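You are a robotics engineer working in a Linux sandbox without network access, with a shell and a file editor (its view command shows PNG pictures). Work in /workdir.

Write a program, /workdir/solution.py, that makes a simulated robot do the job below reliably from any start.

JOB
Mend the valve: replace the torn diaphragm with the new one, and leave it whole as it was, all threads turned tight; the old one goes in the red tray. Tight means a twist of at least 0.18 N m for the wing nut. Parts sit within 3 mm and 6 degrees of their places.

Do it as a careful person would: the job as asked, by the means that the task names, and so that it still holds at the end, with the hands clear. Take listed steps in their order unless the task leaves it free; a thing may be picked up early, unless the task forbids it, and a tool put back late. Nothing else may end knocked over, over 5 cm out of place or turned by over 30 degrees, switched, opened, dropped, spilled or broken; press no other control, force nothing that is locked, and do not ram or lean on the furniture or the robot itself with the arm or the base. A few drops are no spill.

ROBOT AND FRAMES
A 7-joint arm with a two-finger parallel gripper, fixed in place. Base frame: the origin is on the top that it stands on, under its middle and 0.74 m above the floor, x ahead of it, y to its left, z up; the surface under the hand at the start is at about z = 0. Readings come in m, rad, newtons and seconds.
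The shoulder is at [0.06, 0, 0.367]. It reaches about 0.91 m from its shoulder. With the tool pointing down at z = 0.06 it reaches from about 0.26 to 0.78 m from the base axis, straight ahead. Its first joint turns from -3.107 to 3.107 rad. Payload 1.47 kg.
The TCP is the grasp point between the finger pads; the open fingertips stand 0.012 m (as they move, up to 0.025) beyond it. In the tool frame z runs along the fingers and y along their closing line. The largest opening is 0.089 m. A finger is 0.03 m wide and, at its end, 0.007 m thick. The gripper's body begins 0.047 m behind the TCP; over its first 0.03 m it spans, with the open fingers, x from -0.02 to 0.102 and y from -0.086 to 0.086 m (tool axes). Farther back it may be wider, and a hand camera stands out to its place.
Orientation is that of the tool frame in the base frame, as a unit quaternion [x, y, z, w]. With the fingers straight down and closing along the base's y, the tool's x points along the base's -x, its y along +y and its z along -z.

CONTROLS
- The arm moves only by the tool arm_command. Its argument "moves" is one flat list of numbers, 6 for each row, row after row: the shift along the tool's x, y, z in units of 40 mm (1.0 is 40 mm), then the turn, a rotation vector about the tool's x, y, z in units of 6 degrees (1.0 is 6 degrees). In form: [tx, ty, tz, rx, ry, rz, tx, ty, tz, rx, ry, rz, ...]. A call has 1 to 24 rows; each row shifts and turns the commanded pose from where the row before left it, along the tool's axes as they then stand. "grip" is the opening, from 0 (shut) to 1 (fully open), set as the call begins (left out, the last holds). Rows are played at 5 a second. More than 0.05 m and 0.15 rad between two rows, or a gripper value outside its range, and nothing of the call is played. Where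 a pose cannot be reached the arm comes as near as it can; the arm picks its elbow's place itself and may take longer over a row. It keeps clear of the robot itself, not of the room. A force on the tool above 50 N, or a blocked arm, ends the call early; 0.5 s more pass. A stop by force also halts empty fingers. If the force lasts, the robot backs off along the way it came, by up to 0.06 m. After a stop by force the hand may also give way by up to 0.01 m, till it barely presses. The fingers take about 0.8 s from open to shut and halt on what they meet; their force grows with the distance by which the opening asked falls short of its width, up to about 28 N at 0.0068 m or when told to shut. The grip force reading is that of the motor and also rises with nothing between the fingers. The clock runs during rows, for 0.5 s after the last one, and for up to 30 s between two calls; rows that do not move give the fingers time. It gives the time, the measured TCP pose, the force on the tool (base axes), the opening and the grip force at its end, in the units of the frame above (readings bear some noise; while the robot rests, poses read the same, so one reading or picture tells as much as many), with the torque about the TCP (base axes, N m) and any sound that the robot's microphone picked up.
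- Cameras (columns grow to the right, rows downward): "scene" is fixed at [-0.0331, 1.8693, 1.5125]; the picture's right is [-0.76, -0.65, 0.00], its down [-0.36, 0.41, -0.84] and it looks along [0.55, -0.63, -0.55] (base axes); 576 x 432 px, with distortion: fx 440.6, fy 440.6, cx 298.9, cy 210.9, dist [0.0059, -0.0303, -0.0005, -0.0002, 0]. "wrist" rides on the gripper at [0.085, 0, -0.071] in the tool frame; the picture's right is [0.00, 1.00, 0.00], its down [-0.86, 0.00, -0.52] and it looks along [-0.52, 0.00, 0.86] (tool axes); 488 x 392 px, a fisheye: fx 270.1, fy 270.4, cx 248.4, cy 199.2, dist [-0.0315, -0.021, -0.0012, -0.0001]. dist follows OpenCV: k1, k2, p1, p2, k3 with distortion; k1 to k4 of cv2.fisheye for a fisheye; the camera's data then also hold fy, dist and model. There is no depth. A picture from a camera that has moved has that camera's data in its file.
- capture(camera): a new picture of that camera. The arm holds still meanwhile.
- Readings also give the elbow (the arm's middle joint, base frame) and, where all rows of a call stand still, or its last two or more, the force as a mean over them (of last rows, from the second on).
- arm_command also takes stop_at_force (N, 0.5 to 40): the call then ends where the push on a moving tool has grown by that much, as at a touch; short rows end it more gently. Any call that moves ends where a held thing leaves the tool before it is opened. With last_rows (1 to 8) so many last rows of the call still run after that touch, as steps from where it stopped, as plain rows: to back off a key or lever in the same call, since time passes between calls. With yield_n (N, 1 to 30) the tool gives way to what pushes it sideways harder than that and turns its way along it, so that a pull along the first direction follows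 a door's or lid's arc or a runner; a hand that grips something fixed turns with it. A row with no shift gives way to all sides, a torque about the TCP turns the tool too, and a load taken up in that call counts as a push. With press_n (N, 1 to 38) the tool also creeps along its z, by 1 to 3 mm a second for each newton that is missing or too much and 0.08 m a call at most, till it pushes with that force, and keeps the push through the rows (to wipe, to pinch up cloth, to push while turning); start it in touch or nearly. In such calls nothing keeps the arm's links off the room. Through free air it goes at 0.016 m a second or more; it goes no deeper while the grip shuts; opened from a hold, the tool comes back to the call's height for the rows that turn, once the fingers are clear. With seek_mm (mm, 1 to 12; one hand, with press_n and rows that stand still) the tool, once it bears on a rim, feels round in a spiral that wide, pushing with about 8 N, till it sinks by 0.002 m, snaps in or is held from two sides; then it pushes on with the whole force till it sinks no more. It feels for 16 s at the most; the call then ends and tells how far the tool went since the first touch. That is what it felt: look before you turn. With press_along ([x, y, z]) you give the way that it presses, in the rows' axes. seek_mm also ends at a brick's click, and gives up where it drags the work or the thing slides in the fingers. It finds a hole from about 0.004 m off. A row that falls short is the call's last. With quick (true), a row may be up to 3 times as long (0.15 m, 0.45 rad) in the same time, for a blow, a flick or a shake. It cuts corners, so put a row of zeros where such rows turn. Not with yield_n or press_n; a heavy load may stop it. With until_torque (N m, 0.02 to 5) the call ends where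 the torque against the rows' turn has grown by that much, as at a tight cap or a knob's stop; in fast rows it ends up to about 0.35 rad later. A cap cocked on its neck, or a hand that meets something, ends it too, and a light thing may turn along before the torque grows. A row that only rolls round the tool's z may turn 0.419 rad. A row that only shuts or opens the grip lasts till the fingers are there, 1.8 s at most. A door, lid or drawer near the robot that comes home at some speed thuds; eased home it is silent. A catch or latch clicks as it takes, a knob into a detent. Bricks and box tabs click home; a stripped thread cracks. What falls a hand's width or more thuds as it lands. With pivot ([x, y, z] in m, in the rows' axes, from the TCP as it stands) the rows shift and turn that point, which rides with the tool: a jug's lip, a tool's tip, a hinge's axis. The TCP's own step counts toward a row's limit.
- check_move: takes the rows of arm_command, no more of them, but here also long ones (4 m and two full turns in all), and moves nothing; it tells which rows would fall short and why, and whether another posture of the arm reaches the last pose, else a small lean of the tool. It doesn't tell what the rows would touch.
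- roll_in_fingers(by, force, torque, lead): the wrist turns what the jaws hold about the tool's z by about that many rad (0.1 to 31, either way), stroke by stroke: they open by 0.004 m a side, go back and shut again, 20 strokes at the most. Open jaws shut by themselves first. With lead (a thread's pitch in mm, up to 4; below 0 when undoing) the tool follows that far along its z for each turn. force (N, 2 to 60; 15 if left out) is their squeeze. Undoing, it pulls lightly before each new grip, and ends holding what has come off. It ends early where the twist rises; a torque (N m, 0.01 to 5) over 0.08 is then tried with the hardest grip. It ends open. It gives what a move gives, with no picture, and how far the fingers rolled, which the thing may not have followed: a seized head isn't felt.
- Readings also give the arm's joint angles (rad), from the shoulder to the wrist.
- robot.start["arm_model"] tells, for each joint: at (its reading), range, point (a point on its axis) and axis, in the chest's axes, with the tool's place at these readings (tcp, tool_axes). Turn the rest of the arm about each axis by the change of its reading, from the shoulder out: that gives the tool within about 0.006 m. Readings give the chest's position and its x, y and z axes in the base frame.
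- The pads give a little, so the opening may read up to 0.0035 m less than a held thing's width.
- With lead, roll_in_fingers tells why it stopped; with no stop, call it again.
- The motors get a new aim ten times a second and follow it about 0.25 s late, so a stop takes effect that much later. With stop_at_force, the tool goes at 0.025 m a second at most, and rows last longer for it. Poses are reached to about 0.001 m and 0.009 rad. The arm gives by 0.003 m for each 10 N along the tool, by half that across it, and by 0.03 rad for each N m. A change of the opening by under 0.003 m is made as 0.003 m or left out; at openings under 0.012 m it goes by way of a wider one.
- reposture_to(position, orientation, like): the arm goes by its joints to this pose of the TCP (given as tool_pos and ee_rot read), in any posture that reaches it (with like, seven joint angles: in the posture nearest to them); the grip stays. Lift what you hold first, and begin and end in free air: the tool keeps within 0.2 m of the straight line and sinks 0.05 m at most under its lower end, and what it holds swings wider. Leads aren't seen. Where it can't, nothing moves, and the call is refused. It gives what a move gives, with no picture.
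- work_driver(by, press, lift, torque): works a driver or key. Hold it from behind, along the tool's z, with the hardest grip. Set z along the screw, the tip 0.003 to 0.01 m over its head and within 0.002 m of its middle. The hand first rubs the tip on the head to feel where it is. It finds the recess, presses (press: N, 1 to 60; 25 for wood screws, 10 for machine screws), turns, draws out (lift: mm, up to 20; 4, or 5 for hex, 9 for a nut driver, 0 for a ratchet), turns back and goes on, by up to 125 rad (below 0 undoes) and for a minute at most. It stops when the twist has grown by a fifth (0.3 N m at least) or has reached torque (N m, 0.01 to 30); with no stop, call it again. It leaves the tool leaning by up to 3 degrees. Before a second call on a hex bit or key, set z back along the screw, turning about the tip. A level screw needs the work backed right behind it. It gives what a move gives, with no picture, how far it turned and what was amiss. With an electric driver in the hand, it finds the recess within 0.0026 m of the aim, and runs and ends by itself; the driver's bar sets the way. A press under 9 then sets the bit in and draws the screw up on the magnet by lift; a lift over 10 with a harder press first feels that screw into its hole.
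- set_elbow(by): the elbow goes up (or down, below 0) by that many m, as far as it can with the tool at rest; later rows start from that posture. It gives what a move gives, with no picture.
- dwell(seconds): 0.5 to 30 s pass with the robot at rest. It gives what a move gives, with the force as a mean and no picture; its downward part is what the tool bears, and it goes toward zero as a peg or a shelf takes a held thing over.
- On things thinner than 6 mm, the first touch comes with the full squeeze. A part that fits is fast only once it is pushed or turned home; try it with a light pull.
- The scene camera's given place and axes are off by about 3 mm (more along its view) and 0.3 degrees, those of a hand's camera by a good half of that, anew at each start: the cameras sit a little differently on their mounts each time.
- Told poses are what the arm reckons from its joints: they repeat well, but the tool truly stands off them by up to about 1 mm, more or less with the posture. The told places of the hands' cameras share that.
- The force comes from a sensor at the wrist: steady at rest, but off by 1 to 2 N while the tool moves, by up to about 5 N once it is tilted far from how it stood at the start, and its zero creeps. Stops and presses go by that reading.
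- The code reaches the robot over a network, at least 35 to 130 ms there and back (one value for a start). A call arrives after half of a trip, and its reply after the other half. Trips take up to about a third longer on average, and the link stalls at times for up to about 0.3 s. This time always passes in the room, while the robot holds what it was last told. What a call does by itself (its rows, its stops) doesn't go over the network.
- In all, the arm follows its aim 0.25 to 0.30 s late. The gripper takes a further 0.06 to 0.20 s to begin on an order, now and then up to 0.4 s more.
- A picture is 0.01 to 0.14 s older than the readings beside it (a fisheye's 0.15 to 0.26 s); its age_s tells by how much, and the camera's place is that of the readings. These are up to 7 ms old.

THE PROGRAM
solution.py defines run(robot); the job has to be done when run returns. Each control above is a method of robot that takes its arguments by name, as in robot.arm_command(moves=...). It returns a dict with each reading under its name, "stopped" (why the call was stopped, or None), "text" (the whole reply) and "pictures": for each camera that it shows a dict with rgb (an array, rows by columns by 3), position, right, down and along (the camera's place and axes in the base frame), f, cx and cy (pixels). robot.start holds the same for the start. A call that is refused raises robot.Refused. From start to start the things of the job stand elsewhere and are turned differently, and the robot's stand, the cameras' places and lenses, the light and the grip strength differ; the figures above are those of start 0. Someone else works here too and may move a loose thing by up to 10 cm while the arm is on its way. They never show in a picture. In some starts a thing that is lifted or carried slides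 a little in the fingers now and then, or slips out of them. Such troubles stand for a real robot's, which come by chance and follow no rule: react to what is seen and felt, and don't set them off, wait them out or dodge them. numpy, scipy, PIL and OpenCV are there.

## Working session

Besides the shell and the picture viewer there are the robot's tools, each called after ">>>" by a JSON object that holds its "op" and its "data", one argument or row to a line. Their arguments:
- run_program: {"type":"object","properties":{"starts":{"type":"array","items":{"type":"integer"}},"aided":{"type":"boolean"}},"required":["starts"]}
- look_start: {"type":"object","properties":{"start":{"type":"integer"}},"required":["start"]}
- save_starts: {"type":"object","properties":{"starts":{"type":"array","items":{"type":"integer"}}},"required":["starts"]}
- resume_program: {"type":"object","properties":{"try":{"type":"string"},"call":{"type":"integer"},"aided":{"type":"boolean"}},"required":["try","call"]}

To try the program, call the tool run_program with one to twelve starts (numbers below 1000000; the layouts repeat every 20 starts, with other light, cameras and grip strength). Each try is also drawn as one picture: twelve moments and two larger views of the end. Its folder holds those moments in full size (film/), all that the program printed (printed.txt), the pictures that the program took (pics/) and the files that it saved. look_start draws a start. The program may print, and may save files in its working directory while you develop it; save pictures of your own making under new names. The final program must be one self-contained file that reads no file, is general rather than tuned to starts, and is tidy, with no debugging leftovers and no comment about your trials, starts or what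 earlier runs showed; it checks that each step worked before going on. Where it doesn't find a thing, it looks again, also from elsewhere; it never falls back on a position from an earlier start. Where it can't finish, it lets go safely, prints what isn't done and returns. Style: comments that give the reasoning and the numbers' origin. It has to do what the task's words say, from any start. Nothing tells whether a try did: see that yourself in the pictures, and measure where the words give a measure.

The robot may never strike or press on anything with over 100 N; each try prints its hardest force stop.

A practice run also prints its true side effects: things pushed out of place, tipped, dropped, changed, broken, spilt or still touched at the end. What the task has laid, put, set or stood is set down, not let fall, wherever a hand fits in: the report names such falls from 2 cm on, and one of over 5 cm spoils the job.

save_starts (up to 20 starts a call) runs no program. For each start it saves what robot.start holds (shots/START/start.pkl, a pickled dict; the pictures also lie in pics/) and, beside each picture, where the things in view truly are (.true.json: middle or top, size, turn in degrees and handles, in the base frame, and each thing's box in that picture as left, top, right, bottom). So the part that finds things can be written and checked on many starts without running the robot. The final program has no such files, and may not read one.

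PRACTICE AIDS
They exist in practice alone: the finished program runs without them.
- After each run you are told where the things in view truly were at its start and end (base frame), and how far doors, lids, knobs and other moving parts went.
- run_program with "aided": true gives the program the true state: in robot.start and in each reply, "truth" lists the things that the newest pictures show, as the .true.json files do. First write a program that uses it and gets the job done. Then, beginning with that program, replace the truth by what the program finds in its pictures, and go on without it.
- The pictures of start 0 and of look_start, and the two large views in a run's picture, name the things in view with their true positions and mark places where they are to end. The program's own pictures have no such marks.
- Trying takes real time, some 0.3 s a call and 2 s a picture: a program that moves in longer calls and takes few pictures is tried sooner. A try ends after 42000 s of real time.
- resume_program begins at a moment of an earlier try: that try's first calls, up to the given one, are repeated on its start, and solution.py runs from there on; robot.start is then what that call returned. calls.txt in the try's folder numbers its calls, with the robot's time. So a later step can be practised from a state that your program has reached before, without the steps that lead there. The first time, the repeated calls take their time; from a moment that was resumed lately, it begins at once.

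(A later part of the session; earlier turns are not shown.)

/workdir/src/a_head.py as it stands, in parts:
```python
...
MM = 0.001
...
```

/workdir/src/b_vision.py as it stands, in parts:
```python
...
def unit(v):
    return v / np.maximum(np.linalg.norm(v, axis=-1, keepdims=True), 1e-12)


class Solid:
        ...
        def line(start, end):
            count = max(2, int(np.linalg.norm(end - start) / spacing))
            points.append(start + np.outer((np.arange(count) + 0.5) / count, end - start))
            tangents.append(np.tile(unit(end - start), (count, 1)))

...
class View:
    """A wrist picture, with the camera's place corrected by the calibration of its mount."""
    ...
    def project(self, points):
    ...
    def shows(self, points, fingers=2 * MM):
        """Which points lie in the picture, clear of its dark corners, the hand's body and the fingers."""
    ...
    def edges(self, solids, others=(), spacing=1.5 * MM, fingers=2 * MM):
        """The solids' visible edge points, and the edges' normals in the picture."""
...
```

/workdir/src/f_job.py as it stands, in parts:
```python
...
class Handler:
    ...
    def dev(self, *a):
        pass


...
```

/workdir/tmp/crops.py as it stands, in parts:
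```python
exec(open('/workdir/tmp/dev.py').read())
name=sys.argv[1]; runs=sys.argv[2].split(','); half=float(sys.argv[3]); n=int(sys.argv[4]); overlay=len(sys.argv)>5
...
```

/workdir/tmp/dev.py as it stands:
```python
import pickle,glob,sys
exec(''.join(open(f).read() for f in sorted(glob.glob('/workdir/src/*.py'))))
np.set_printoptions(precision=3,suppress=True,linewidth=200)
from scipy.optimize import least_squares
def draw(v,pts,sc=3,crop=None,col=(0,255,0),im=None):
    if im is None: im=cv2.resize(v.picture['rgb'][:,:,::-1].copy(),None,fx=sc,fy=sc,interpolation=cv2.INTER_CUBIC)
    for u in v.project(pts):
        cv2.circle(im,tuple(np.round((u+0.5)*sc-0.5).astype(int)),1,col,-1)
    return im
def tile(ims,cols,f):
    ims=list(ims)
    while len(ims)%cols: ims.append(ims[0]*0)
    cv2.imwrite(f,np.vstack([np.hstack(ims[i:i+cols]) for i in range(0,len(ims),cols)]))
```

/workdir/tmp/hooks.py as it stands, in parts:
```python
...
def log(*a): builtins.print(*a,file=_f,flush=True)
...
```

>>> {"op": "run_program", "data": {
  "starts": [0,3,5,9,13,16],
  "aided": true
}}

```text
start 0: the program ran to its end; ended at 579 s after 304 calls; force stops 0; side effects: none; picture: runs/020_start0/film.png
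truly, at the start (base frame, m): fill valve body middle [0.546, -0.027, 0.043], turned 138.0 degrees; new diaphragm middle [0.331, -0.037, 0.013], turned 180.0 degrees; valve bonnet middle [0.546, -0.027, 0.079], turned 138.0 degrees; clamp bracket middle [0.546, -0.027, 0.072], turned 138.0 degrees; solenoid coil middle [0.549, -0.024, 0.09], turned 138.0 degrees; wing nut middle [0.578, -0.056, 0.083], turned 138.0 degrees; wing nut middle [0.514, 0.001, 0.083], turned 138.0 degrees; coil cap middle [0.546, -0.027, 0.112], turned 138.0 degrees; scrap top [0.29, -0.215, 0.004], turned 180.0 degrees; white spares tray middle [0.331, -0.037, 0.006], turned 180.0 degrees
truly, at the end (base frame, m): fill valve body middle [0.545, -0.027, 0.043], turned 138.0 degrees; new diaphragm middle [0.331, -0.037, 0.013], turned 180.0 degrees; valve plunger middle [0.563, 0.023, 0.019], turned -34.0 degrees; valve bonnet middle [0.456, 0.054, 0.034], turned 117.0 degrees; clamp bracket middle [0.456, 0.054, 0.027], turned 116.0 degrees; solenoid coil middle [0.534, 0.278, 0.015], turned 105.0 degrees; wing nut middle [0.486, 0.071, 0.006], turned 34.0 degrees; wing nut middle [0.511, 0.092, 0.005], turned -167.0 degrees; coil cap middle [0.59, 0.092, 0.006], turned 127.0 degrees; torn diaphragm middle [0.488, -0.022, 0.025], turned -64.0 degrees; scrap top [0.29, -0.215, 0.004], turned 180.0 degrees; white spares tray middle [0.331, -0.037, 0.006], turned 180.0 degrees; red tray middle [0.29, -0.215, 0.013], turned 180.0 degrees; valve leaflet middle [0.53, -0.43, 0.133], turned 180.0 degrees; grey work tray middle [0.827, -0.163, 0.008], turned 178.0 degrees; dishwasher sump middle [0.56, 0.06, -0.157], turned 0.0 degrees

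start 3: the program ran to its end; ended at 600 s after 320 calls; force stops 0; side effects: none; picture: runs/020_start3/film.png
truly, at the start (base frame, m): fill valve body middle [0.449, -0.11, 0.043], turned 142.0 degrees; new diaphragm middle [0.223, -0.134, 0.013], turned -147.0 degrees; valve bonnet middle [0.449, -0.11, 0.079], turned 142.0 degrees; clamp bracket middle [0.449, -0.11, 0.072], turned 142.0 degrees; solenoid coil middle [0.452, -0.106, 0.09], turned 142.0 degrees; wing nut middle [0.483, -0.136, 0.083], turned 142.0 degrees; wing nut middle [0.415, -0.084, 0.083], turned 142.0 degrees; coil cap middle [0.449, -0.11, 0.112], turned 142.0 degrees; scrap top [0.189, -0.311, 0.004], turned 180.0 degrees; white spares tray middle [0.223, -0.134, 0.006], turned -147.0 degrees; red tray middle [0.189, -0.311, 0.013], turned 180.0 degrees; valve leaflet middle [0.462, -0.53, 0.133], turned 176.0 degrees; grey work tray middle [0.696, -0.249, 0.008], turned -179.0 degrees
truly, at the end (base frame, m): fill valve body middle [0.449, -0.11, 0.043], turned 142.0 degrees; new diaphragm middle [0.223, -0.134, 0.013], turned -147.0 degrees; valve plunger middle [0.533, -0.058, 0.004], turned -9.0 degrees; valve bonnet middle [0.695, -0.075, 0.017], turned 5.0 degrees; clamp bracket middle [0.469, -0.031, 0.003], turned 145.0 degrees; solenoid coil middle [0.422, 0.1, 0.015], turned -45.0 degrees; wing nut middle [0.525, 0.091, 0.005], turned 8.0 degrees; wing nut middle [0.467, 0.004, 0.006], turned -75.0 degrees; coil cap middle [0.396, -0.207, 0.006], turned -129.0 degrees; torn diaphragm middle [0.367, -0.102, 0.024], turned 154.0 degrees; scrap top [0.189, -0.311, 0.004], turned 180.0 degrees; white spares tray middle [0.223, -0.134, 0.006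], turned -147.0 degrees; red tray middle [0.189, -0.311, 0.013], turned 180.0 degrees; valve leaflet middle [0.462, -0.53, 0.133], turned 176.0 degrees; grey work tray middle [0.696, -0.249, 0.008], turned -179.0 degrees; dishwasher sump middle [0.46, -0.04, -0.157], turned 0.0 degrees

start 5: the program ran to its end; ended at 609 s after 326 calls; force stops 0; side effects: fv torn was dropped, not set down; picture: runs/020_start5/film.png
truly, at the start (base frame, m): fill valve body middle [0.414, -0.134, 0.043], turned 131.0 degrees; new diaphragm middle [0.22, -0.065, 0.013], turned 154.0 degrees; valve bonnet middle [0.414, -0.134, 0.079], turned 131.0 degrees; clamp bracket middle [0.414, -0.134, 0.072], turned 131.0 degrees; solenoid coil middle [0.417, -0.131, 0.09], turned 131.0 degrees; wing nut middle [0.442, -0.167, 0.083], turned 131.0 degrees; wing nut middle [0.385, -0.102, 0.083], turned 131.0 degrees; coil cap middle [0.414, -0.134, 0.112], turned 131.0 degrees; scrap top [0.19, -0.265, 0.004], turned 180.0 degrees; white spares tray middle [0.22, -0.065, 0.006], turned 154.0 degrees; grey work tray middle [0.68, -0.21, 0.008], turned 180.0 degrees
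truly, at the end (base frame, m): fill valve body middle [0.413, -0.134, 0.043], turned 131.0 degrees; new diaphragm middle [0.22, -0.065, 0.013], turned 154.0 degrees; valve plunger middle [0.497, -0.083, 0.01], turned -47.0 degrees; valve bonnet middle [0.399, -0.001, 0.017], turned 56.0 degrees; clamp bracket middle [0.468, -0.061, 0.003], turned 146.0 degrees; solenoid coil middle [0.439, 0.187, 0.015], turned 171.0 degrees; wing nut middle [0.456, -0.144, 0.021], turned 105.0 degrees; wing nut middle [0.411, -0.082, 0.021], turned 38.0 degrees; torn diaphragm middle [0.341, -0.17, 0.01], turned 28.0 degrees; scrap top [0.19, -0.265, 0.004], turned 180.0 degrees; red tray middle [0.19, -0.265, 0.013], turned 180.0 degrees; white spares tray middle [0.22, -0.065, 0.006], turned 154.0 degrees; valve leaflet middle [0.479, -0.479, 0.133], turned -179.0 degrees; grey work tray middle [0.68, -0.21, 0.008], turned 180.0 degrees

start 9: the program ran to its end; ended at 617 s after 317 calls; force stops 0; side effects: fv cap on the floor; fv torn was dropped, not set down; picture: runs/020_start9/film.png
truly, at the start (base frame, m): fill valve body middle [0.534, -0.232, 0.043], turned 151.0 degrees; new diaphragm middle [0.344, -0.183, 0.013], turned -175.0 degrees; valve bonnet middle [0.534, -0.232, 0.079], turned 151.0 degrees; clamp bracket middle [0.534, -0.232, 0.072], turned 151.0 degrees; solenoid coil middle [0.536, -0.228, 0.09], turned 151.0 degrees; wing nut middle [0.572, -0.253, 0.083], turned 151.0 degrees; wing nut middle [0.496, -0.211, 0.083], turned 151.0 degrees; coil cap middle [0.534, -0.232, 0.112], turned 151.0 degrees; scrap top [0.29, -0.315, 0.004], turned 180.0 degrees; white spares tray middle [0.344, -0.183, 0.006], turned -175.0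 degrees
truly, at the end (base frame, m): fill valve body middle [0.533, -0.232, 0.043], turned 151.0 degrees; new diaphragm middle [0.344, -0.183, 0.013], turned -175.0 degrees; valve plunger middle [0.541, -0.141, 0.01], turned 114.0 degrees; valve bonnet middle [0.652, -0.09, 0.034], turned 164.0 degrees; clamp bracket middle [0.51, -0.136, 0.003], turned 152.0 degrees; solenoid coil middle [0.616, -0.049, 0.015], turned 136.0 degrees; wing nut middle [0.642, -0.187, 0.005], turned -67.0 degrees; wing nut middle [0.541, -0.19, 0.023], turned 42.0 degrees; torn diaphragm middle [0.481, -0.339, 0.01], turned 173.0 degrees; scrap top [0.29, -0.315, 0.004], turned 180.0 degrees; red tray middle [0.29, -0.315, 0.013], turned 180.0 degrees; valve leaflet middle [0.524, -0.543, 0.133], turned 180.0 degrees; white spares tray middle [0.344, -0.183, 0.006], turned -175.0 degrees; grey work tray middle [0.795, -0.254, 0.008], turned -180.0 degrees

start 13: the program ran to its end; ended at 629 s after 331 calls; force stops 0; side effects: none; picture: runs/020_start13/film.png
truly, at the start (base frame, m): fill valve body middle [0.532, -0.25, 0.043], turned -155.0 degrees; new diaphragm middle [0.323, -0.145, 0.013], turned -148.0 degrees; valve bonnet middle [0.532, -0.25, 0.079], turned -155.0 degrees; clamp bracket middle [0.532, -0.25, 0.072], turned -155.0 degrees; solenoid coil middle [0.53, -0.245, 0.09], turned -155.0 degrees; wing nut middle [0.571, -0.231, 0.083], turned -155.0 degrees; wing nut middle [0.493, -0.268, 0.083], turned -155.0 degrees; coil cap middle [0.532, -0.25, 0.112], turned -155.0 degrees; scrap top [0.29, -0.315, 0.004], turned 180.0 degrees; white spares tray middle [0.323, -0.145, 0.006], turned -148.0 degrees
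truly, at the end (base frame, m): fill valve body middle [0.532, -0.249, 0.043], turned -155.0 degrees; new diaphragm middle [0.323, -0.145, 0.013], turned -148.0 degrees; valve plunger middle [0.543, -0.217, 0.03], turned -157.0 degrees; valve bonnet middle [0.461, -0.178, 0.018], turned 47.0 degrees; clamp bracket middle [0.497, -0.141, 0.003], turned -152.0 degrees; solenoid coil middle [0.438, 0.057, 0.015], turned -144.0 degrees; wing nut middle [0.576, -0.21, 0.023], turned -116.0 degrees; wing nut middle [0.488, -0.244, 0.021], turned -144.0 degrees; coil cap middle [0.465, -0.118, 0.006], turned -155.0 degrees; torn diaphragm middle [0.518, -0.283, 0.025], turned -126.0 degrees; scrap top [0.29, -0.315, 0.004], turned 180.0 degrees; valve leaflet middle [0.526, -0.529, 0.133], turned 179.0 degrees; red tray middle [0.29, -0.315, 0.013], turned 180.0 degrees; white spares tray middle [0.323, -0.145, 0.006], turned -148.0 degrees; grey work tray middle [0.794, -0.253, 0.008], turned 178.0 degrees

start 16: the program ran to its end; ended at 614 s after 314 calls; force stops 0; side effects: fv torn was dropped, not set down; picture: runs/020_start16/film.png
truly, at the start (base frame, m): fill valve body middle [0.394, -0.246, 0.043], turned 145.0 degrees; new diaphragm middle [0.219, -0.127, 0.013], turned 178.0 degrees; valve bonnet middle [0.394, -0.246, 0.079], turned 145.0 degrees; clamp bracket middle [0.394, -0.246, 0.072], turned 145.0 degrees; solenoid coil middle [0.397, -0.242, 0.09], turned 145.0 degrees; wing nut middle [0.429, -0.271, 0.083], turned 145.0 degrees; wing nut middle [0.359, -0.221, 0.083], turned 145.0 degrees; coil cap middle [0.394, -0.246, 0.112], turned 145.0 degrees; scrap top [0.19, -0.315, 0.004], turned 180.0 degrees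; white spares tray middle [0.219, -0.127, 0.006], turned 178.0 degrees
truly, at the end (base frame, m): fill valve body middle [0.394, -0.246, 0.043], turned 145.0 degrees; new diaphragm middle [0.219, -0.127, 0.013], turned 178.0 degrees; valve plunger middle [0.45, -0.23, 0.019], turned -127.0 degrees; valve bonnet middle [0.563, -0.122, 0.017], turned 59.0 degrees; clamp bracket middle [0.448, -0.139, 0.003], turned 96.0 degrees; solenoid coil middle [0.406, -0.027, 0.015], turned -31.0 degrees; wing nut middle [0.49, -0.193, 0.008], turned -36.0 degrees; coil cap middle [0.511, -0.18, 0.006], turned 5.0 degrees; torn diaphragm middle [0.289, -0.315, 0.01], turned -144.0 degrees; scrap top [0.19, -0.315, 0.004], turned 180.0 degrees; red tray middle [0.19, -0.315, 0.013], turned 180.0 degrees; valve leaflet middle [0.41, -0.534, 0.133], turned -179.0 degrees; white spares tray middle [0.219, -0.127, 0.006], turned 178.0 degrees
```

```bash
cd /workdir; grep -h -e DROP -e TROUBLE -e Error -e END -e 'Trouble' -e 'Dropped' runs/020_start*/log.txt | cut -c1-200
```

```text
DROP p12 cap at [  81.73 -102.88    0.  ] -> [ 44.81 -99.52   6.  ] moved 37 tilt 180 [0.024, 0.024, 0.012] [0.0, 0.012]
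DROP p16 coil at [ 34.39 -76.17   0.  ] -> [ 212.56 -221.13   15.  ] moved 230 tilt 180 [0.034, 0.044, 0.03] [0.0, 0.03]
DROP p20 first wing nut at [124.79 -11.04   0.  ] -> [-42.13   0.5   83.  ] moved 167 tilt 0 [0.028, 0.012, 0.016] [0.075, 0.091]
DROP p20 first wing nut at [124.79 -11.04   0.  ] -> [106.32 -65.5    5.  ] moved 58 tilt 121 [0.028, 0.012, 0.016] [-0.004, 0.015]
DROP p24 second wing nut at [116.31  19.83   0.  ] -> [109.8  -34.04   6.  ] moved 54 tilt 90 [0.028, 0.012, 0.016] [-0.005, 0.016]
DROP p24 second wing nut at [116.31  19.83   0.  ] -> [104.93 -66.32   5.  ] moved 87 tilt 121 [0.028, 0.012, 0.016] [-0.004, 0.015]
TROUBLE the bracket slipped out of the fingers
DROP p29 bonnet at [136.13  18.23   0.  ] -> [121.45  -1.99  34.  ] moved 25 tilt 0 [0.042, 0.042, 0.068] [0.0, 0.068]
DROP p33 plunger at [ 67.65 -28.54   0.  ] -> [ 20.93 -49.74  19.  ] moved 51 tilt 91 [0.008, 0.008, 0.03] [0.014, 0.024]
DROP p37 torn diaphragm at [ 4.24 67.71  0.  ] -> [46.78 33.69 25.  ] moved 54 tilt 110 [0.026, 0.026, 0.018] [0.008, 0.042]
END
DROP p12 cap at [ -11.04 -164.86    0.  ] -> [   4.25 -147.07    6.  ] moved 23 tilt 0 [0.024, 0.024, 0.012] [0.0, 0.012]
DROP p16 coil at [-41.99 -62.4    0.  ] -> [ -45.28 -317.17   15.  ] moved 255 tilt 90 [0.034, 0.044, 0.03] [-0.011, 0.04]
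DROP p20 first wing nut at [ 42.41 -87.91   0.  ] -> [-43.22  -0.43  83.  ] moved 122 tilt 0 [0.028, 0.012, 0.016] [0.075, 0.091]
DROP p20 first wing nut at [ 42.41 -87.91   0.  ] -> [ 37.05 -22.26  21.  ] moved 66 tilt 90 [0.028, 0.012, 0.016] [0.01, 0.031]
DROP p24 second wing nut at [-57.04 -79.61   0.  ] -> [-57.27 -18.15  23.  ] moved 61 tilt 77 [0.028, 0.012, 0.016] [0.009, 0.036]
DROP p24 second wing nut at [-57.04 -79.61   0.  ] -> [ 36.37 -23.21  21.  ] moved 109 tilt 90 [0.028, 0.012, 0.016] [0.01, 0.031]
DROP p28 bracket at [-22.57 -88.57   0.  ] -> [ -15.51 -110.98    3.  ] moved 23 tilt 0 [0.11, 0.034, 0.006] [0.0, 0.006]
DROP p32 bonnet at [-76.69 -56.45   0.  ] -> [ 33.4  -94.02  18.  ] moved 116 tilt 101 [0.042, 0.042, 0.068] [-0.014, 0.05]
DROP p36 plunger at [-55.31 -58.26   0.  ] -> [-24.39 -23.64  30.  ] moved 46 tilt 0 [0.008, 0.008, 0.03] [0.015, 0.045]
DROP p40 torn diaphragm at [68.07 24.12  0.  ] -> [26.22 25.41 25.  ] moved 42 tilt 110 [0.026, 0.026, 0.018] [0.008, 0.042]
END
DROP p12 cap at [   7.55 -123.54    0.  ] -> [ -56.19 -120.86    6.  ] moved 64 tilt 180 [0.024, 0.024, 0.012] [0.0, 0.012]
DROP p16 coil at [ 47.04 -40.91   0.  ] -> [ 118.71 -184.64   15.  ] moved 161 tilt 180 [0.034, 0.044, 0.03] [0.0, 0.03]
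DROP p20 first wing nut at [-24.22 -68.45   0.  ] -> [-42.35   0.68  83.  ] moved 71 tilt 0 [0.028, 0.012, 0.016] [0.075, 0.091]
DROP p20 first wing nut at [-24.22 -68.45   0.  ] -> [  66.42 -103.53    5.  ] moved 97 tilt 121 [0.028, 0.012, 0.016] [-0.004, 0.015]
DROP p24 second wing nut at [  15.86 -120.43    0.  ] -> [-17.3  -91.28   8.  ] moved 44 tilt 0 [0.028, 0.012, 0.016] [0.0, 0.016]
DROP p24 second wing nut at [  15.86 -120.43    0.  ] -> [  66.64 -103.76    5.  ] moved 53 tilt 121 [0.028, 0.012, 0.016] [-0.004, 0.015]
DROP p28 bracket at [  7.73 -86.4    0.  ] -> [  18.83 -118.06    3.  ] moved 34 tilt 180 [0.11, 0.034, 0.006] [0.0, 0.006]
DROP p32 bonnet at [  71.15 -103.97    0.  ] -> [ -64.8  -198.54   17.  ] moved 166 tilt 107 [0.042, 0.042, 0.068] [-0.015, 0.049]
DROP p36 plunger at [-20.13 -85.49   0.  ] -> [-35.3  -44.86  19.  ] moved 43 tilt 90 [0.008, 0.008, 0.03] [0.015, 0.024]
DROP p40 torn diaphragm at [ 27.49 162.06   0.  ] -> [ 46.15 118.01  10.  ] moved 48 tilt 112 [0.026, 0.026, 0.018] [-0.009, 0.029]
END
DROP p12 cap at [ 39.87 124.37   0.  ] -> [-16.25 108.61   6.  ] moved 58 tilt 180 [0.024, 0.024, 0.012] [0.0, 0.012]
DROP p16 coil at [ 68.97 -31.36   0.  ] -> [ 150.67 -150.48   15.  ] moved 144 tilt 180 [0.034, 0.044, 0.03] [0.0, 0.03]
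DROP p20 first wing nut at [103.3  -57.86   0.  ] -> [-42.11  -0.09  83.  ] moved 156 tilt 0 [0.028, 0.012, 0.016] [0.075, 0.091]
DROP p20 first wing nut at [103.3  -57.86   0.  ] -> [ 56.43 -99.59   6.  ] moved 63 tilt 90 [0.028, 0.012, 0.016] [-0.005, 0.016]
DROP p24 second wing nut at [ -11.93 -123.71    0.  ] -> [  62.29 -205.25    5.  ] moved 110 tilt 121 [0.028, 0.012, 0.016] [-0.004, 0.015]
DROP p24 second wing nut at [ -11.93 -123.71    0.  ] -> [ 55.19 -99.54   6.  ] moved 71 tilt 90 [0.028, 0.012, 0.016] [-0.005, 0.016]
DROP p28 bracket at [ 31.67 -71.6    0.  ] -> [ 33.03 -74.98   3.  ] moved 4 tilt 180 [0.11, 0.034, 0.006] [0.0, 0.006]
DROP p32 bonnet at [-26.92 -88.18   0.  ] -> [-172.58 -179.59   17.  ] moved 172 tilt 107 [0.042, 0.042, 0.068] [-0.015, 0.049]
DROP p36 plunger at [ -8.16 -90.06   0.  ] -> [-34.39 -93.44   4.  ] moved 26 tilt 90 [0.008, 0.008, 0.03] [-0.001, 0.009]
DROP p40 torn diaphragm at [12.09 92.35  0.  ] -> [69.8  42.96 24.  ] moved 76 tilt 0 [0.026, 0.026, 0.018] [0.015, 0.033]
END
DROP p12 cap at [149.   -64.38   0.  ] -> [107.63 -49.46   6.  ] moved 44 tilt 0 [0.024, 0.024, 0.012] [0.0, 0.012]
DROP p16 coil at [ 88.11 -42.68   0.  ] -> [ 225.38 -230.69   15.  ] moved 233 tilt 90 [0.034, 0.044, 0.03] [-0.011, 0.04]
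DROP p20 first wing nut at [ 77.35 -57.98   0.  ] -> [-43.49   0.64  83.  ] moved 134 tilt 0 [0.028, 0.012, 0.016] [0.075, 0.091]
DROP p20 first wing nut at [ 77.35 -57.98   0.  ] -> [ 39.92 -35.97  21.  ] moved 43 tilt 90 [0.028, 0.012, 0.016] [0.01, 0.031]
DROP p24 second wing nut at [ -4.41 -69.15   0.  ] -> [-27.15 -27.98  23.  ] moved 47 tilt 0 [0.028, 0.012, 0.016] [0.015, 0.031]
DROP p24 second wing nut at [ -4.41 -69.15   0.  ] -> [ 39.93 -34.71  21.  ] moved 56 tilt 90 [0.028, 0.012, 0.016] [0.01, 0.031]
DROP p28 bracket at [ 32.42 -75.47   0.  ] -> [ 19.46 -88.34   3.  ] moved 18 tilt 180 [0.11, 0.034, 0.006] [0.0, 0.006]
DROP p32 bonnet at [ 58.76 -44.78   0.  ] -> [110.19 -75.45  17.  ] moved 60 tilt 107 [0.042, 0.042, 0.068] [-0.021, 0.055]
DROP p36 plunger at [ -5.23 -62.59   0.  ] -> [-15.74 -96.65  10.  ] moved 36 tilt 90 [0.008, 0.008, 0.03] [0.005, 0.016]
DROP p40 torn diaphragm at [ -9.43 126.56   0.  ] -> [19.88 78.14 10.  ] moved 57 tilt 112 [0.026, 0.026, 0.018] [-0.009, 0.029]
END
DROP p12 cap at [ 53.2  -43.69   0.  ] -> [ 1561.85 -1703.61  -728.  ] moved 2243 tilt 90 [0.024, 0.024, 0.012] [-0.744, -0.712]
DROP p16 coil at [ 88.08 -31.42   0.  ] -> [  15.91 -199.6    15.  ] moved 183 tilt 0 [0.034, 0.044, 0.03] [0.0, 0.03]
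DROP p20 first wing nut at [ 27.4  -71.16   0.  ] -> [-43.25   0.58  83.  ] moved 101 tilt 0 [0.028, 0.012, 0.016] [0.075, 0.091]
DROP p20 first wing nut at [ 27.4  -71.16   0.  ] -> [ 13.54 -39.97  23.  ] moved 34 tilt 0 [0.028, 0.012, 0.016] [0.015, 0.031]
DROP p24 second wing nut at [ 10.37 -59.66   0.  ] -> [-74.43 -91.42   5.  ] moved 91 tilt 121 [0.028, 0.012, 0.016] [-0.004, 0.015]
DROP p24 second wing nut at [ 10.37 -59.66   0.  ] -> [ 12.58 -40.05  23.  ] moved 20 tilt 0 [0.028, 0.012, 0.016] [0.015, 0.031]
DROP p28 bracket at [ 81.94 -91.79   0.  ] -> [ 66.29 -72.23   3.  ] moved 25 tilt 0 [0.11, 0.034, 0.006] [0.0, 0.006]
DROP p32 bonnet at [ 20.53 -56.5    0.  ] -> [ -34.41 -181.47   34.  ] moved 137 tilt 0 [0.042, 0.042, 0.068] [0.0, 0.068]
DROP p36 plunger at [  30.43 -133.32    0.  ] -> [ 37.09 -82.21  10.  ] moved 52 tilt 90 [0.008, 0.008, 0.03] [0.005, 0.015]
DROP p40 torn diaphragm at [25.87 91.8   0.  ] -> [ -6.9  119.08  10.  ] moved 43 tilt 110 [0.026, 0.026, 0.018] [-0.007, 0.027]
END
```

```bash
cd /workdir
cat > tmp/drops.py <<'E'
exec(open('/workdir/tmp/dev.py').read())
import re
TN={'cap':'coil cap','coil':'solenoid coil','bracket':'clamp bracket','bonnet':'valve bonnet'}
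def load(f):
    d=pickle.load(open(f,'rb')); d['view']=View(d['pic'],d['gap'],d['mount']); return d
def cases():
    out=[]
    for r in sorted(glob.glob('/workdir/runs/020_*')):
        seen=set(); first=None
        for l in open(r+'/log.txt'):
            m=re.match(r'DROP p(\d+) (.*) at',l)
            if not m or m[1] in seen: continue
            seen.add(m[1]); n=int(m[1]); name=m[2]
            ds=[load(f'{r}/p{k:03d}.pkl') for k in (n-2,n-1,n)]
            nm=TN.get(name,'wing nut' if 'nut' in name else name)
            ts=[t for t in ds[-1]['truth'] if nm in t['name'] and not('nut' in nm and t['centre'][2]>.07)]
            if name=='second wing nut': ts=sorted(ts,key=lambda t:-np.linalg.norm(np.array(t['centre'])-first))
            if name=='first wing nut': first=np.array(ts[0]['centre'])
            if ts[0]['centre'][2]>0: out.append(dict(run=r,n=n,name=name,ds=ds,t=ts[0]))
    return out
def crop(v,m,half,S=250,shape=None,txt=''):
    dist=np.linalg.norm(m-v.eye); u=v.project(m); r=half*MM/dist*270
    M=np.array([[S/2/r,0,S/2-u[0]*S/2/r],[0,S/2/r,S/2-u[1]*S/2/r]])
    im=cv2.warpAffine((255*(v.picture['rgb'][:,:,::-1]/255.)**0.75).astype(np.uint8),M,(S,S),flags=cv2.INTER_CUBIC)
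    if shape is not None:
        for q in v.project(v.edges(shape,spacing=1.5*MM)[0]): cv2.circle(im,tuple(np.round(M@[*q,1]).astype(int)),1,(0,255,0),-1)
    cv2.putText(im,txt,(2,12),0,.4,(255,255,255)); return im
E
cat > tmp/t3.py <<'E'
exec(open('/workdir/tmp/drops.py').read())
ims=[]
for c in sorted(cases(),key=lambda c:c['name'].split()[-1]):
    m=np.array(c['t']['centre']); vs=[d['view'] for d in c['ds']]
    vs=[v for v in vs if v.shows(np.array([m]),8*MM)[0]] or vs
    v=min(vs,key=lambda v:np.linalg.norm(v.eye-m))
    ims.append(crop(v,m,max(26,max(c['t']['size'])*620),200,txt='%s %s %d'%(c['run'][-7:],c['name'][-7:],c['t']['tilt'])))
tile(ims,8,'/workdir/tmp/a.png')
E
python3 tmp/t3.py
```

```text
(no output)
```

View /workdir/tmp/a.png

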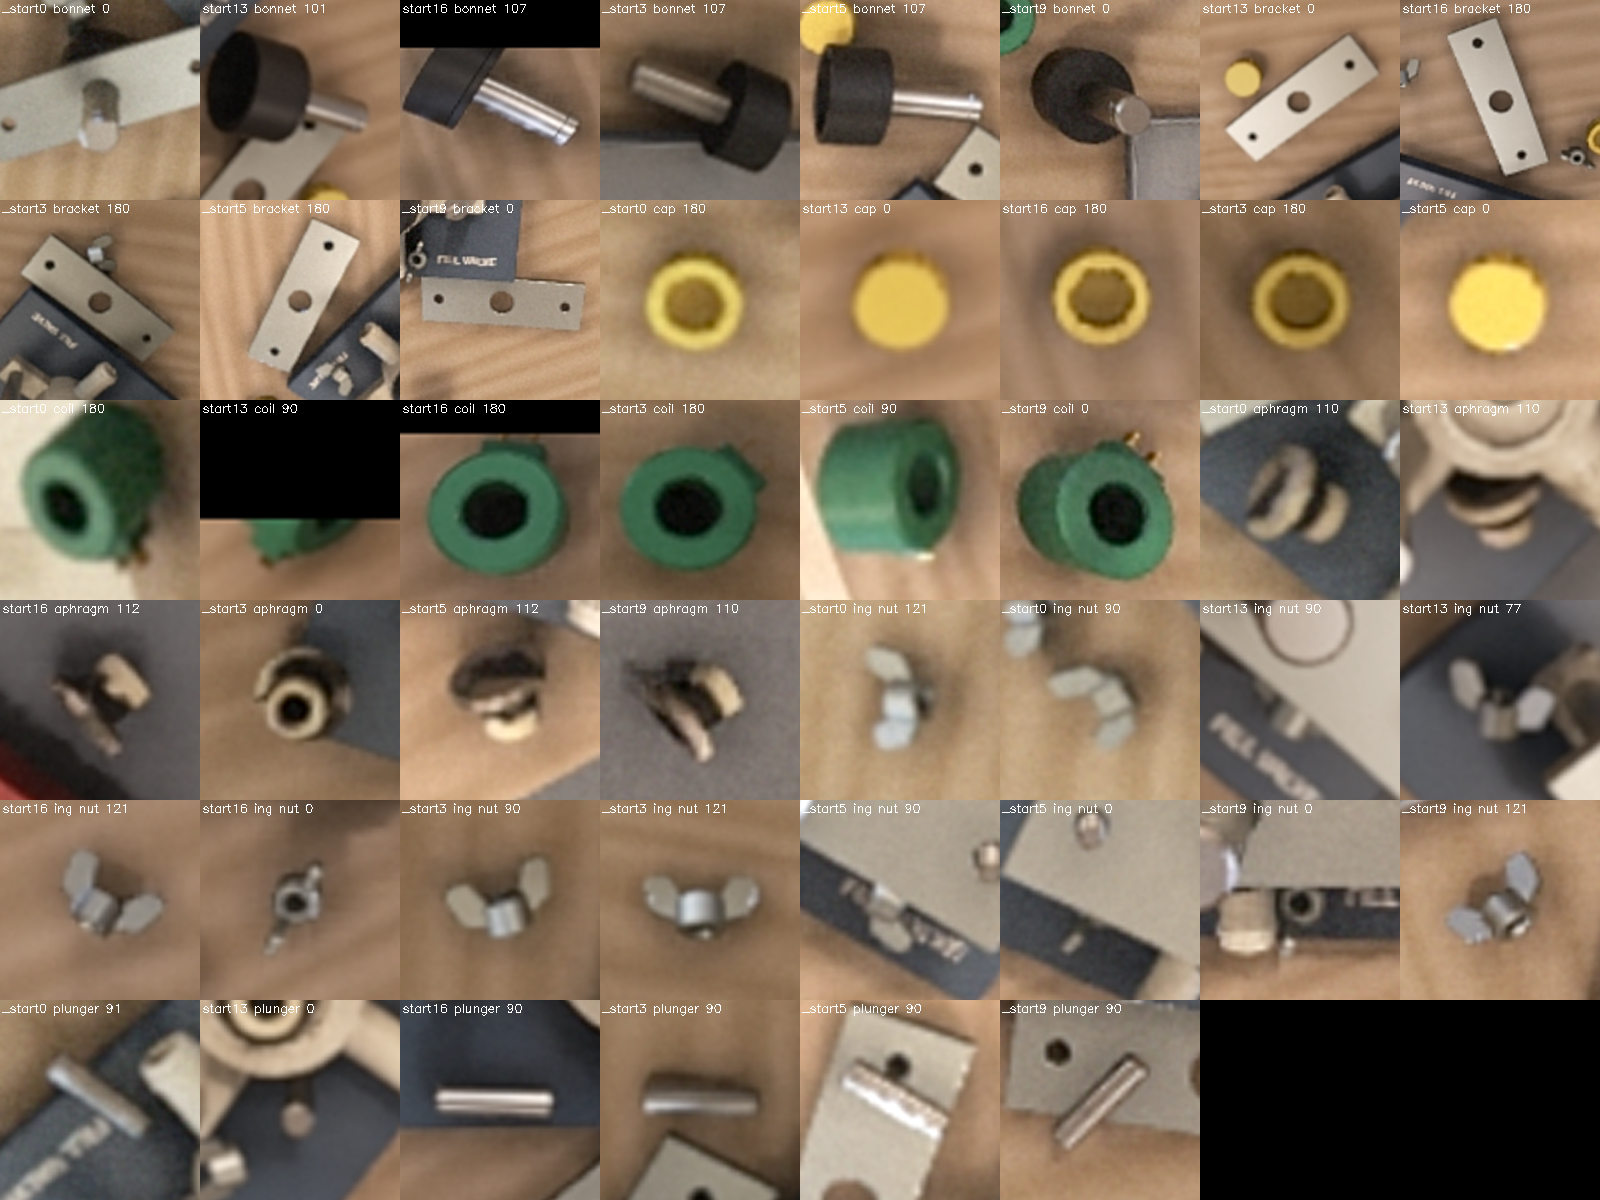

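```bash
cd /workdir && cat > tmp/t4.py <<'E'
exec(open('/workdir/tmp/drops.py').read())
ims=[]
def plan(v,m,half,S=400,txt=''):
    g=np.linspace(-half,half,S)*MM; X,Y=np.meshgrid(g,-g)
    P=np.stack([X,Y,0*X],-1)+m
    u=v.project(P).astype(np.float32)
    im=cv2.remap((255*(v.picture['rgb'][:,:,::-1]/255.)**0.75).astype(np.uint8),u,None,cv2.INTER_CUBIC)
    for k in range(-20,21,5):
        p=int(S/2+k/half*S/2); cv2.line(im,(p,S-6),(p,S),(255,255,255)); cv2.line(im,(0,p),(6,p),(255,255,255))
    d=unit(m-v.eye); cv2.putText(im,txt+' view %.2f %.2f'%(d[0],d[1]),(2,12),0,.4,(255,255,255)); return im
for c in cases():
    if ('nut' in c['name'] and c['t']['tilt']==90 and c['t']['centre'][2]<.01) or ('dia' in c['name'] and c['t']['tilt']>0 and c['run'][-2:] in('t0','t5','t9')) or (c['name']=='coil' and c['run'][-1]=='5'):
        m=np.array(c['t']['centre']); vs=[d['view'] for d in c['ds']]
        vs=[v for v in vs if v.shows(np.array([m]),8*MM)[0]]
        for v in sorted(vs,key=lambda v:unit(m-v.eye)[2])[:2]:
            ims.append(plan(v,m,28 if c['name']=='coil' else 20,txt=c['run'][-7:]))
tile(ims,4,'/workdir/tmp/a.png')
E
python3 tmp/t4.py; cat tmp/fitdims2.py
```

```text
exec(open('tmp/dev.py').read())
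D=dict(px=75,py=55,pz=14,bd=43.8,bz=45,ax=54.3,ay=11.8,az0=14,az1=21,pd=11.5,sd=4.6,sx=43,td=14.6,ty=-50.2,tz=28.6,kd=26.2,ky=49.1,kz=29,bnd=42,cd=34,cz=105,capd=24,capz=118,bx=55,by=17,bz1=75)
def model(d):
    m=[box(-d['px'],d['px'],-d['py'],d['py'],0,d['pz']),post(d['bd'],d['pz'],d['bz']),box(-d['ax'],d['ax'],-d['ay'],d['ay'],d['az0'],d['az1']),
       pipe(d['td'],-15,d['ty'],d['tz']),pipe(d['kd'],15,d['ky'],d['kz'])]
    for s in(-1,1): m+=[post(d['pd'],d['az1'],69,x=s*d['sx'])]
    m+=[post(d['bnd'],45,69),box(-d['bx'],d['bx'],-d['by'],d['by'],69,d['bz1']),post(d['cd'],75,d['cz']),post(d['capd'],106,d['capz'])]
    occ=[box(29,57,-2,2,79,91),box(-57,-29,-2,2,79,91),post(12,75,86,x=43),post(12,75,86,x=-43),box(-9,9,-28,0,78,100)]
    return m,occ
keys=[k for k in D if k not in('az0','sd')]
starts=[7,14,13,3,0,16]; views=[]; x=[]
for si,s in enumerate(starts):
    for k in range(9):
        d=pickle.load(open('runs/015_start%d/k%d.pkl'%(s,k),'rb')); views.append((View(d['pic'],d['gap'],np.zeros(6)),si))
    b=[t for t in d['truth'] if 'body' in t['name']][0]; x+= [*b['centre'][:2],b['yaw']*DEG,0,0,0,0,0,0]
n0=len(x); x=np.r_[x,[D[k] for k in keys]]; x0=x.copy()
def build(x,si):
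    d=dict(D); d.update(zip(keys,x[n0:])); m,occ=model(d); p=x[si*9:]; R=about_z(p[2]); t=np.r_[p[:2],0]
    return placed(m,R,t),placed(occ,R,t)
for it,reach in enumerate([7,6,5,4,3,3,2,2,2]):
    obs=[]
    for v,si in views:
        v.remount(x[si*9+3:si*9+9]); m,occ=build(x,si)
        for i,s in enumerate(m):
            P,N,seen=v.edges([s],[o for j,o in enumerate(m) if j!=i]+occ,2.5*MM)
            if not len(P): continue
            q,w=v.snap_to_edges(P,N,reach)
            obs.append((v,si,i,(P-s.middle)@s.axes/s.half,N,q,w))
    def res(x):
        out=[];last=None
        for v,si,i,loc,N,q,w in obs:
            if v is not last: v.remount(x[si*9+3:si*9+9]); m,_=build(x,si); last=v
            s=m[i]; P=(loc*s.half)@s.axes.T+s.middle
            out.append(((v.project(P)-q)*N).sum(1)*np.sqrt(w))
        return np.concatenate(out)
    sc=np.r_[np.tile(np.r_[1e-3,1e-3,1e-2,[1e-3]*3,[2e-3]*3],6),np.ones(len(keys))]
    r=res(x); J=np.column_stack([(res(x+np.eye(len(x))[k]*sc[k]*0.01)-r)/0.01 for k in range(len(x))])
    dx=np.zeros(len(x)); pr=np.r_[np.tile(np.r_[0,0,0,[1.]*6],6),[.3]*len(keys)]
    for _ in range(5):
        e=r+J@dx; w=1/(1+(e/(0.25*reach))**2)
        dx=np.linalg.solve(J.T@(J*w[:,None])+np.diag(pr)+1e-6*np.eye(len(x)),-J.T@(w*r)-pr*(x-x0)/sc)
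    x=x+dx*sc; print(it,len(r),np.median(abs(r)).round(3))
for si in range(6): print(starts[si],(x-x0)[si*9:si*9+2]*1e3,np.degrees((x-x0)[si*9+2]).round(2),x[si*9+3:si*9+9]*1e3)
print({k:round(float(v),1) for k,v in zip(keys,x[n0:])})
ims=[]
for k in [27,28,29,31,34,35]:
    v,si=views[k]; v.remount(x[si*9+3:si*9+9]); m,occ=build(x,si); P,N,_=v.edges(m,occ,2*MM)
    ims.append(draw(v,P)[40:760,410:1070])
tile(ims,3,'tmp/a.png')
for v,si in views:
    v.remount(x[si*9+3:si*9+9]); m,occ=build(x,si); P,N,_=v.edges(m,occ,2*MM); t=np.zeros(3)
    for reach in [4,3,2,2]:
        q,w=v.snap_to_edges(P+t,N,reach)
        f=lambda t:((v.project(P+t)-q)*N).sum(1)*np.sqrt(w)
        s=least_squares(lambda u:f(u*1e-3),t*1e3,loss='cauchy',f_scale=.25*reach); t=s.x*1e-3
    print(starts[si],v.tool_axes.T@t*1e3,np.median(abs(s.fun)).round(2),v.picture['age_s'])
```

View /workdir/tmp/a.png

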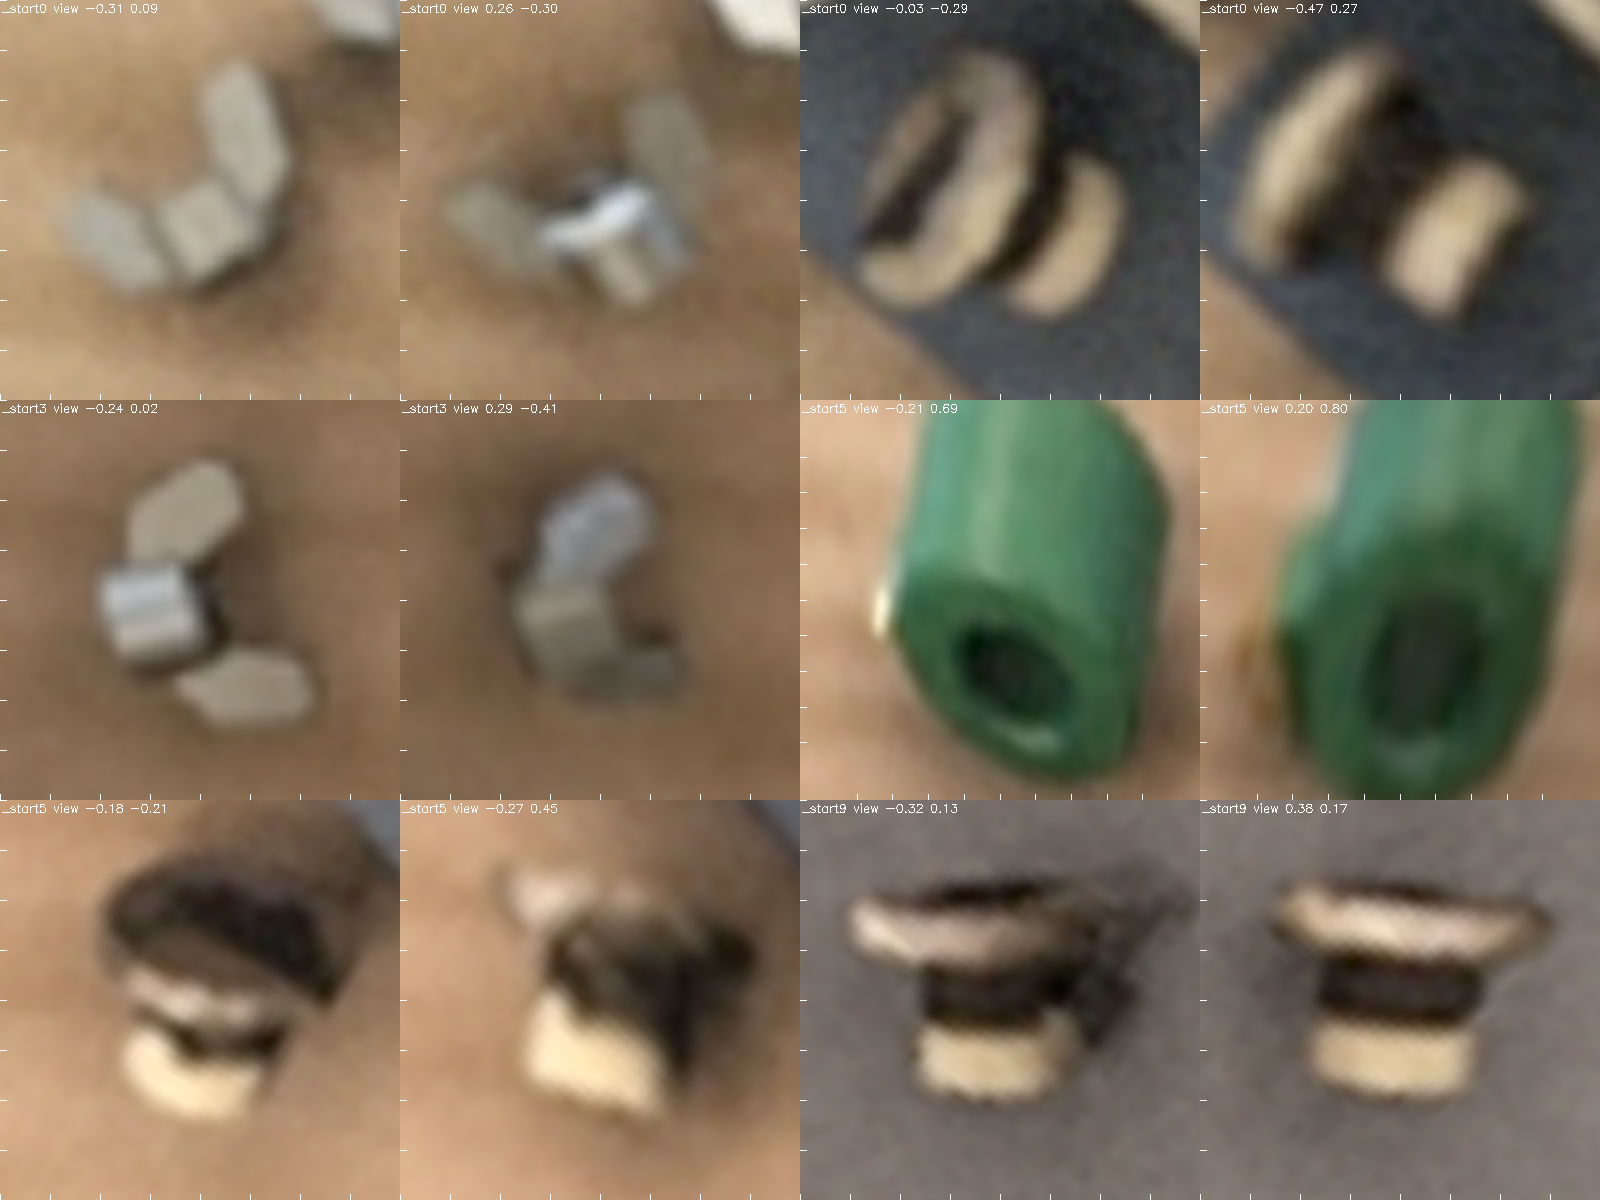

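```bash
cd /workdir/runs && grep -h -e lowered -e sought -e 'cap touch' -e 'cap press' 018_start0/log.txt 018_start13/log.txt | cut -c1-330 | sed -e 's/| p .* F/F/'; grep -h -e tighten -e 'stroke 1[1-4]' 018_start0/log.txt | tail -16 | cut -c1-200
```

```text
 576.6 c325 new diaphragm: lowered [0.45 0.72 3.1 ] F [0.0, 0.4, -0.5] Mz 0.01 gap 8.1 
 594.0 c326 new diaphragm: sought [ 1.05  0.52 -0.3 ] time_s: 594.0
 622.1 c349 plunger: lowered [0.29 0.08 5.6 ] F [-0.1, 0.3, -0.2] Mz 0.01 gap 8.1 
 639.7 c350 plunger: sought [ 2.49  1.58 -5.2 ] time_s: 639.7
 666.0 c368 bonnet: lowered [ 0.31 -0.32 -0.1 ] F [0.0, 0.1, 0.3] Mz 0.0 gap 14.7 
 695.8 c390 bracket: lowered [0.3  0.58 0.  ] F [0.0, 0.2, 0.6] Mz 0.03 gap 33.9 
 723.4 c413 second wing nut: lowered [ 0.31 -0.19  7.4 ] F [-0.7, -0.5, 0.1] Mz 0.01 gap 12.3 
 729.9 c414 second wing nut: sought [-0.89 -0.09  4.5 ] time_s: 729.9
 921.6 c506 first wing nut: lowered [0.21 0.18 4.5 ] F [-0.1, 0.1, 0.6] Mz 0.03 gap 12.3 
1119.0 c599 coil: lowered [ 0.29  0.33 -0.1 ] F [-0.5, 0.6, 1.1] Mz 0.01 gap 33.9 
1140.3 c619 cap: lowered [0.43 0.26 4.9 ] F [0.0, 0.0, 0.2] Mz 0.01 gap 24.0 
1146.9 c620 cap: sought [-0.07  1.06  0.1 ] time_s: 1146.9
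1155.1 c626 cap: cap touch F [-0.1, -0.1, 0.9] Mz 0.01 gap 0.0 
1158.1 c627 cap: cap press F [-13.7, -0.5, 28.1] Mz 0.03 gap 0.0 
1161.8 c630 cap: cap touch F [-0.4, -0.4, 0.9] Mz 0.01 gap 0.0 
 589.7 c321 new diaphragm: lowered [ 1.19  0.31 -0.3 ] F [-0.1, 0.2, -0.2] Mz 0.0 gap 8.4 
 619.8 c343 plunger: lowered [-0.28 -0.84 -0.1 ] F [-0.3, 0.2, -0.7] Mz 0.0 gap 8.0 
 652.5 c366 bonnet: lowered [ 0.36 -0.22  0.2 ] F [0.2, 0.1, -0.6] Mz 0.0 gap 14.8 
 684.9 c389 bracket: lowered [ 0.01 -0.72 -0.1 ] F [0.1, 0.1, 0.0] Mz 0.0 gap 33.8 
 713.5 c412 second wing nut: lowered [0.8  1.17 4.7 ] F [1.6, 1.0, -0.9] Mz -0.01 gap 12.5 
 911.0 c509 first wing nut: lowered [0.34 0.45 4.4 ] F [0.0, -0.2, -0.1] Mz -0.03 gap 12.5 
1113.7 c604 coil: lowered [ 0.25 -0.14  0.  ] F [0.0, 0.1, 0.0] Mz 0.0 gap 33.8 
1141.7 c626 cap: lowered [ 0.24 -0.38  4.6 ] F [0.2, -0.8, -0.7] Mz 0.0 gap 23.9 
1148.4 c627 cap: sought [ 1.04 -0.88  1.2 ] time_s: 1148.4
1156.4 c633 cap: cap touch F [-0.1, -0.1, 0.6] Mz 0.0 gap 0.0 
1159.4 c634 cap: cap press F [-14.8, 7.0, 30.4] Mz 0.01 gap 0.0 
1163.5 c637 cap: cap touch F [0.0, 0.0, 0.7] Mz 0.0 gap 0.0 
 883.5 c477 second wing nut: tighten | p [577.3 -56.2 100.9] yaw -59 F [-1.1, 0.2, 1.5] Mz 0.08 gap 12.0 
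 885.9 c479 second wing nut: tighten | p [577.3 -56.1 100.9] yaw -69 F [0.3, 0.0, 0.5] Mz 0.06 gap 12.3 
 888.3 c481 second wing nut: tighten | p [577.4 -56.2 100.9] yaw -79 F [-0.4, 0.1, 1.3] Mz -0.01 gap 12.3 
 890.6 c483 second wing nut: tighten | p [577.4 -56.2 100.8] yaw -89 F [0.0, 0.4, 1.2] Mz -0.01 gap 12.0 
 893.0 c485 second wing nut: tighten | p [577.5 -56.  100.8] yaw -99 F [0.2, 0.2, 0.5] Mz 0.06 gap 11.7 
 895.5 c487 second wing nut: tighten | p [577.5 -56.  100.8] yaw -109 F [0.0, -0.4, 0.5] Mz 0.24 gap 12.0 
1049.2 c556 first wing nut: stroke 11 [-0.14  0.31  0.2 ] | p [513.5   1.4 102.6] yaw -90 F [-0.4, 0.2, 1.0] Mz 0.01 gap 12.0 
1061.4 c560 first wing nut: stroke 12 [-0.12  0.29  0.4 ] | p [513.5   1.4 102.4] yaw -90 F [0.5, 0.1, 0.7] Mz -0.01 gap 11.7 
1074.6 c565 first wing nut: stroke 13 [ 0.05 -0.21  0.2 ] | p [513.7   0.9 101.8] yaw -54 F [-1.2, -0.1, 0.4] Mz -0.07 gap 11.7 
1076.0 c566 first wing nut: tighten | p [513.7   0.9 101.8] yaw -53 F [-1.6, -0.2, 1.9] Mz -0.02 gap 11.7 
1078.3 c568 first wing nut: tighten | p [513.6   0.9 101.8] yaw -63 F [-0.7, 0.0, 0.8] Mz 0.02 gap 11.7 
1080.8 c570 first wing nut: tighten | p [513.6   0.9 101.8] yaw -73 F [0.4, -0.4, 0.4] Mz 0.19 gap 11.7 
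1082.9 c572 first wing nut: tighten | p [513.6   0.9 101.8] yaw -81 F [-0.6, -0.6, 1.4] Mz 0.14 gap 11.7 
1085.3 c574 first wing nut: tighten | p [513.5   0.9 101.8] yaw -90 F [-0.4, -0.6, 1.4] Mz 0.22 gap 12.0 
1087.5 c576 first wing nut: tighten | p [513.5   0.9 101.8] yaw -94 F [0.1, -0.2, 0.9] Mz 0.19 gap 12.0 
1089.7 c578 first wing nut: tighten | p [513.5   1.  101.8] yaw -102 F [0.3, -0.2, 0.2] Mz 0.32 gap 12.0 
```

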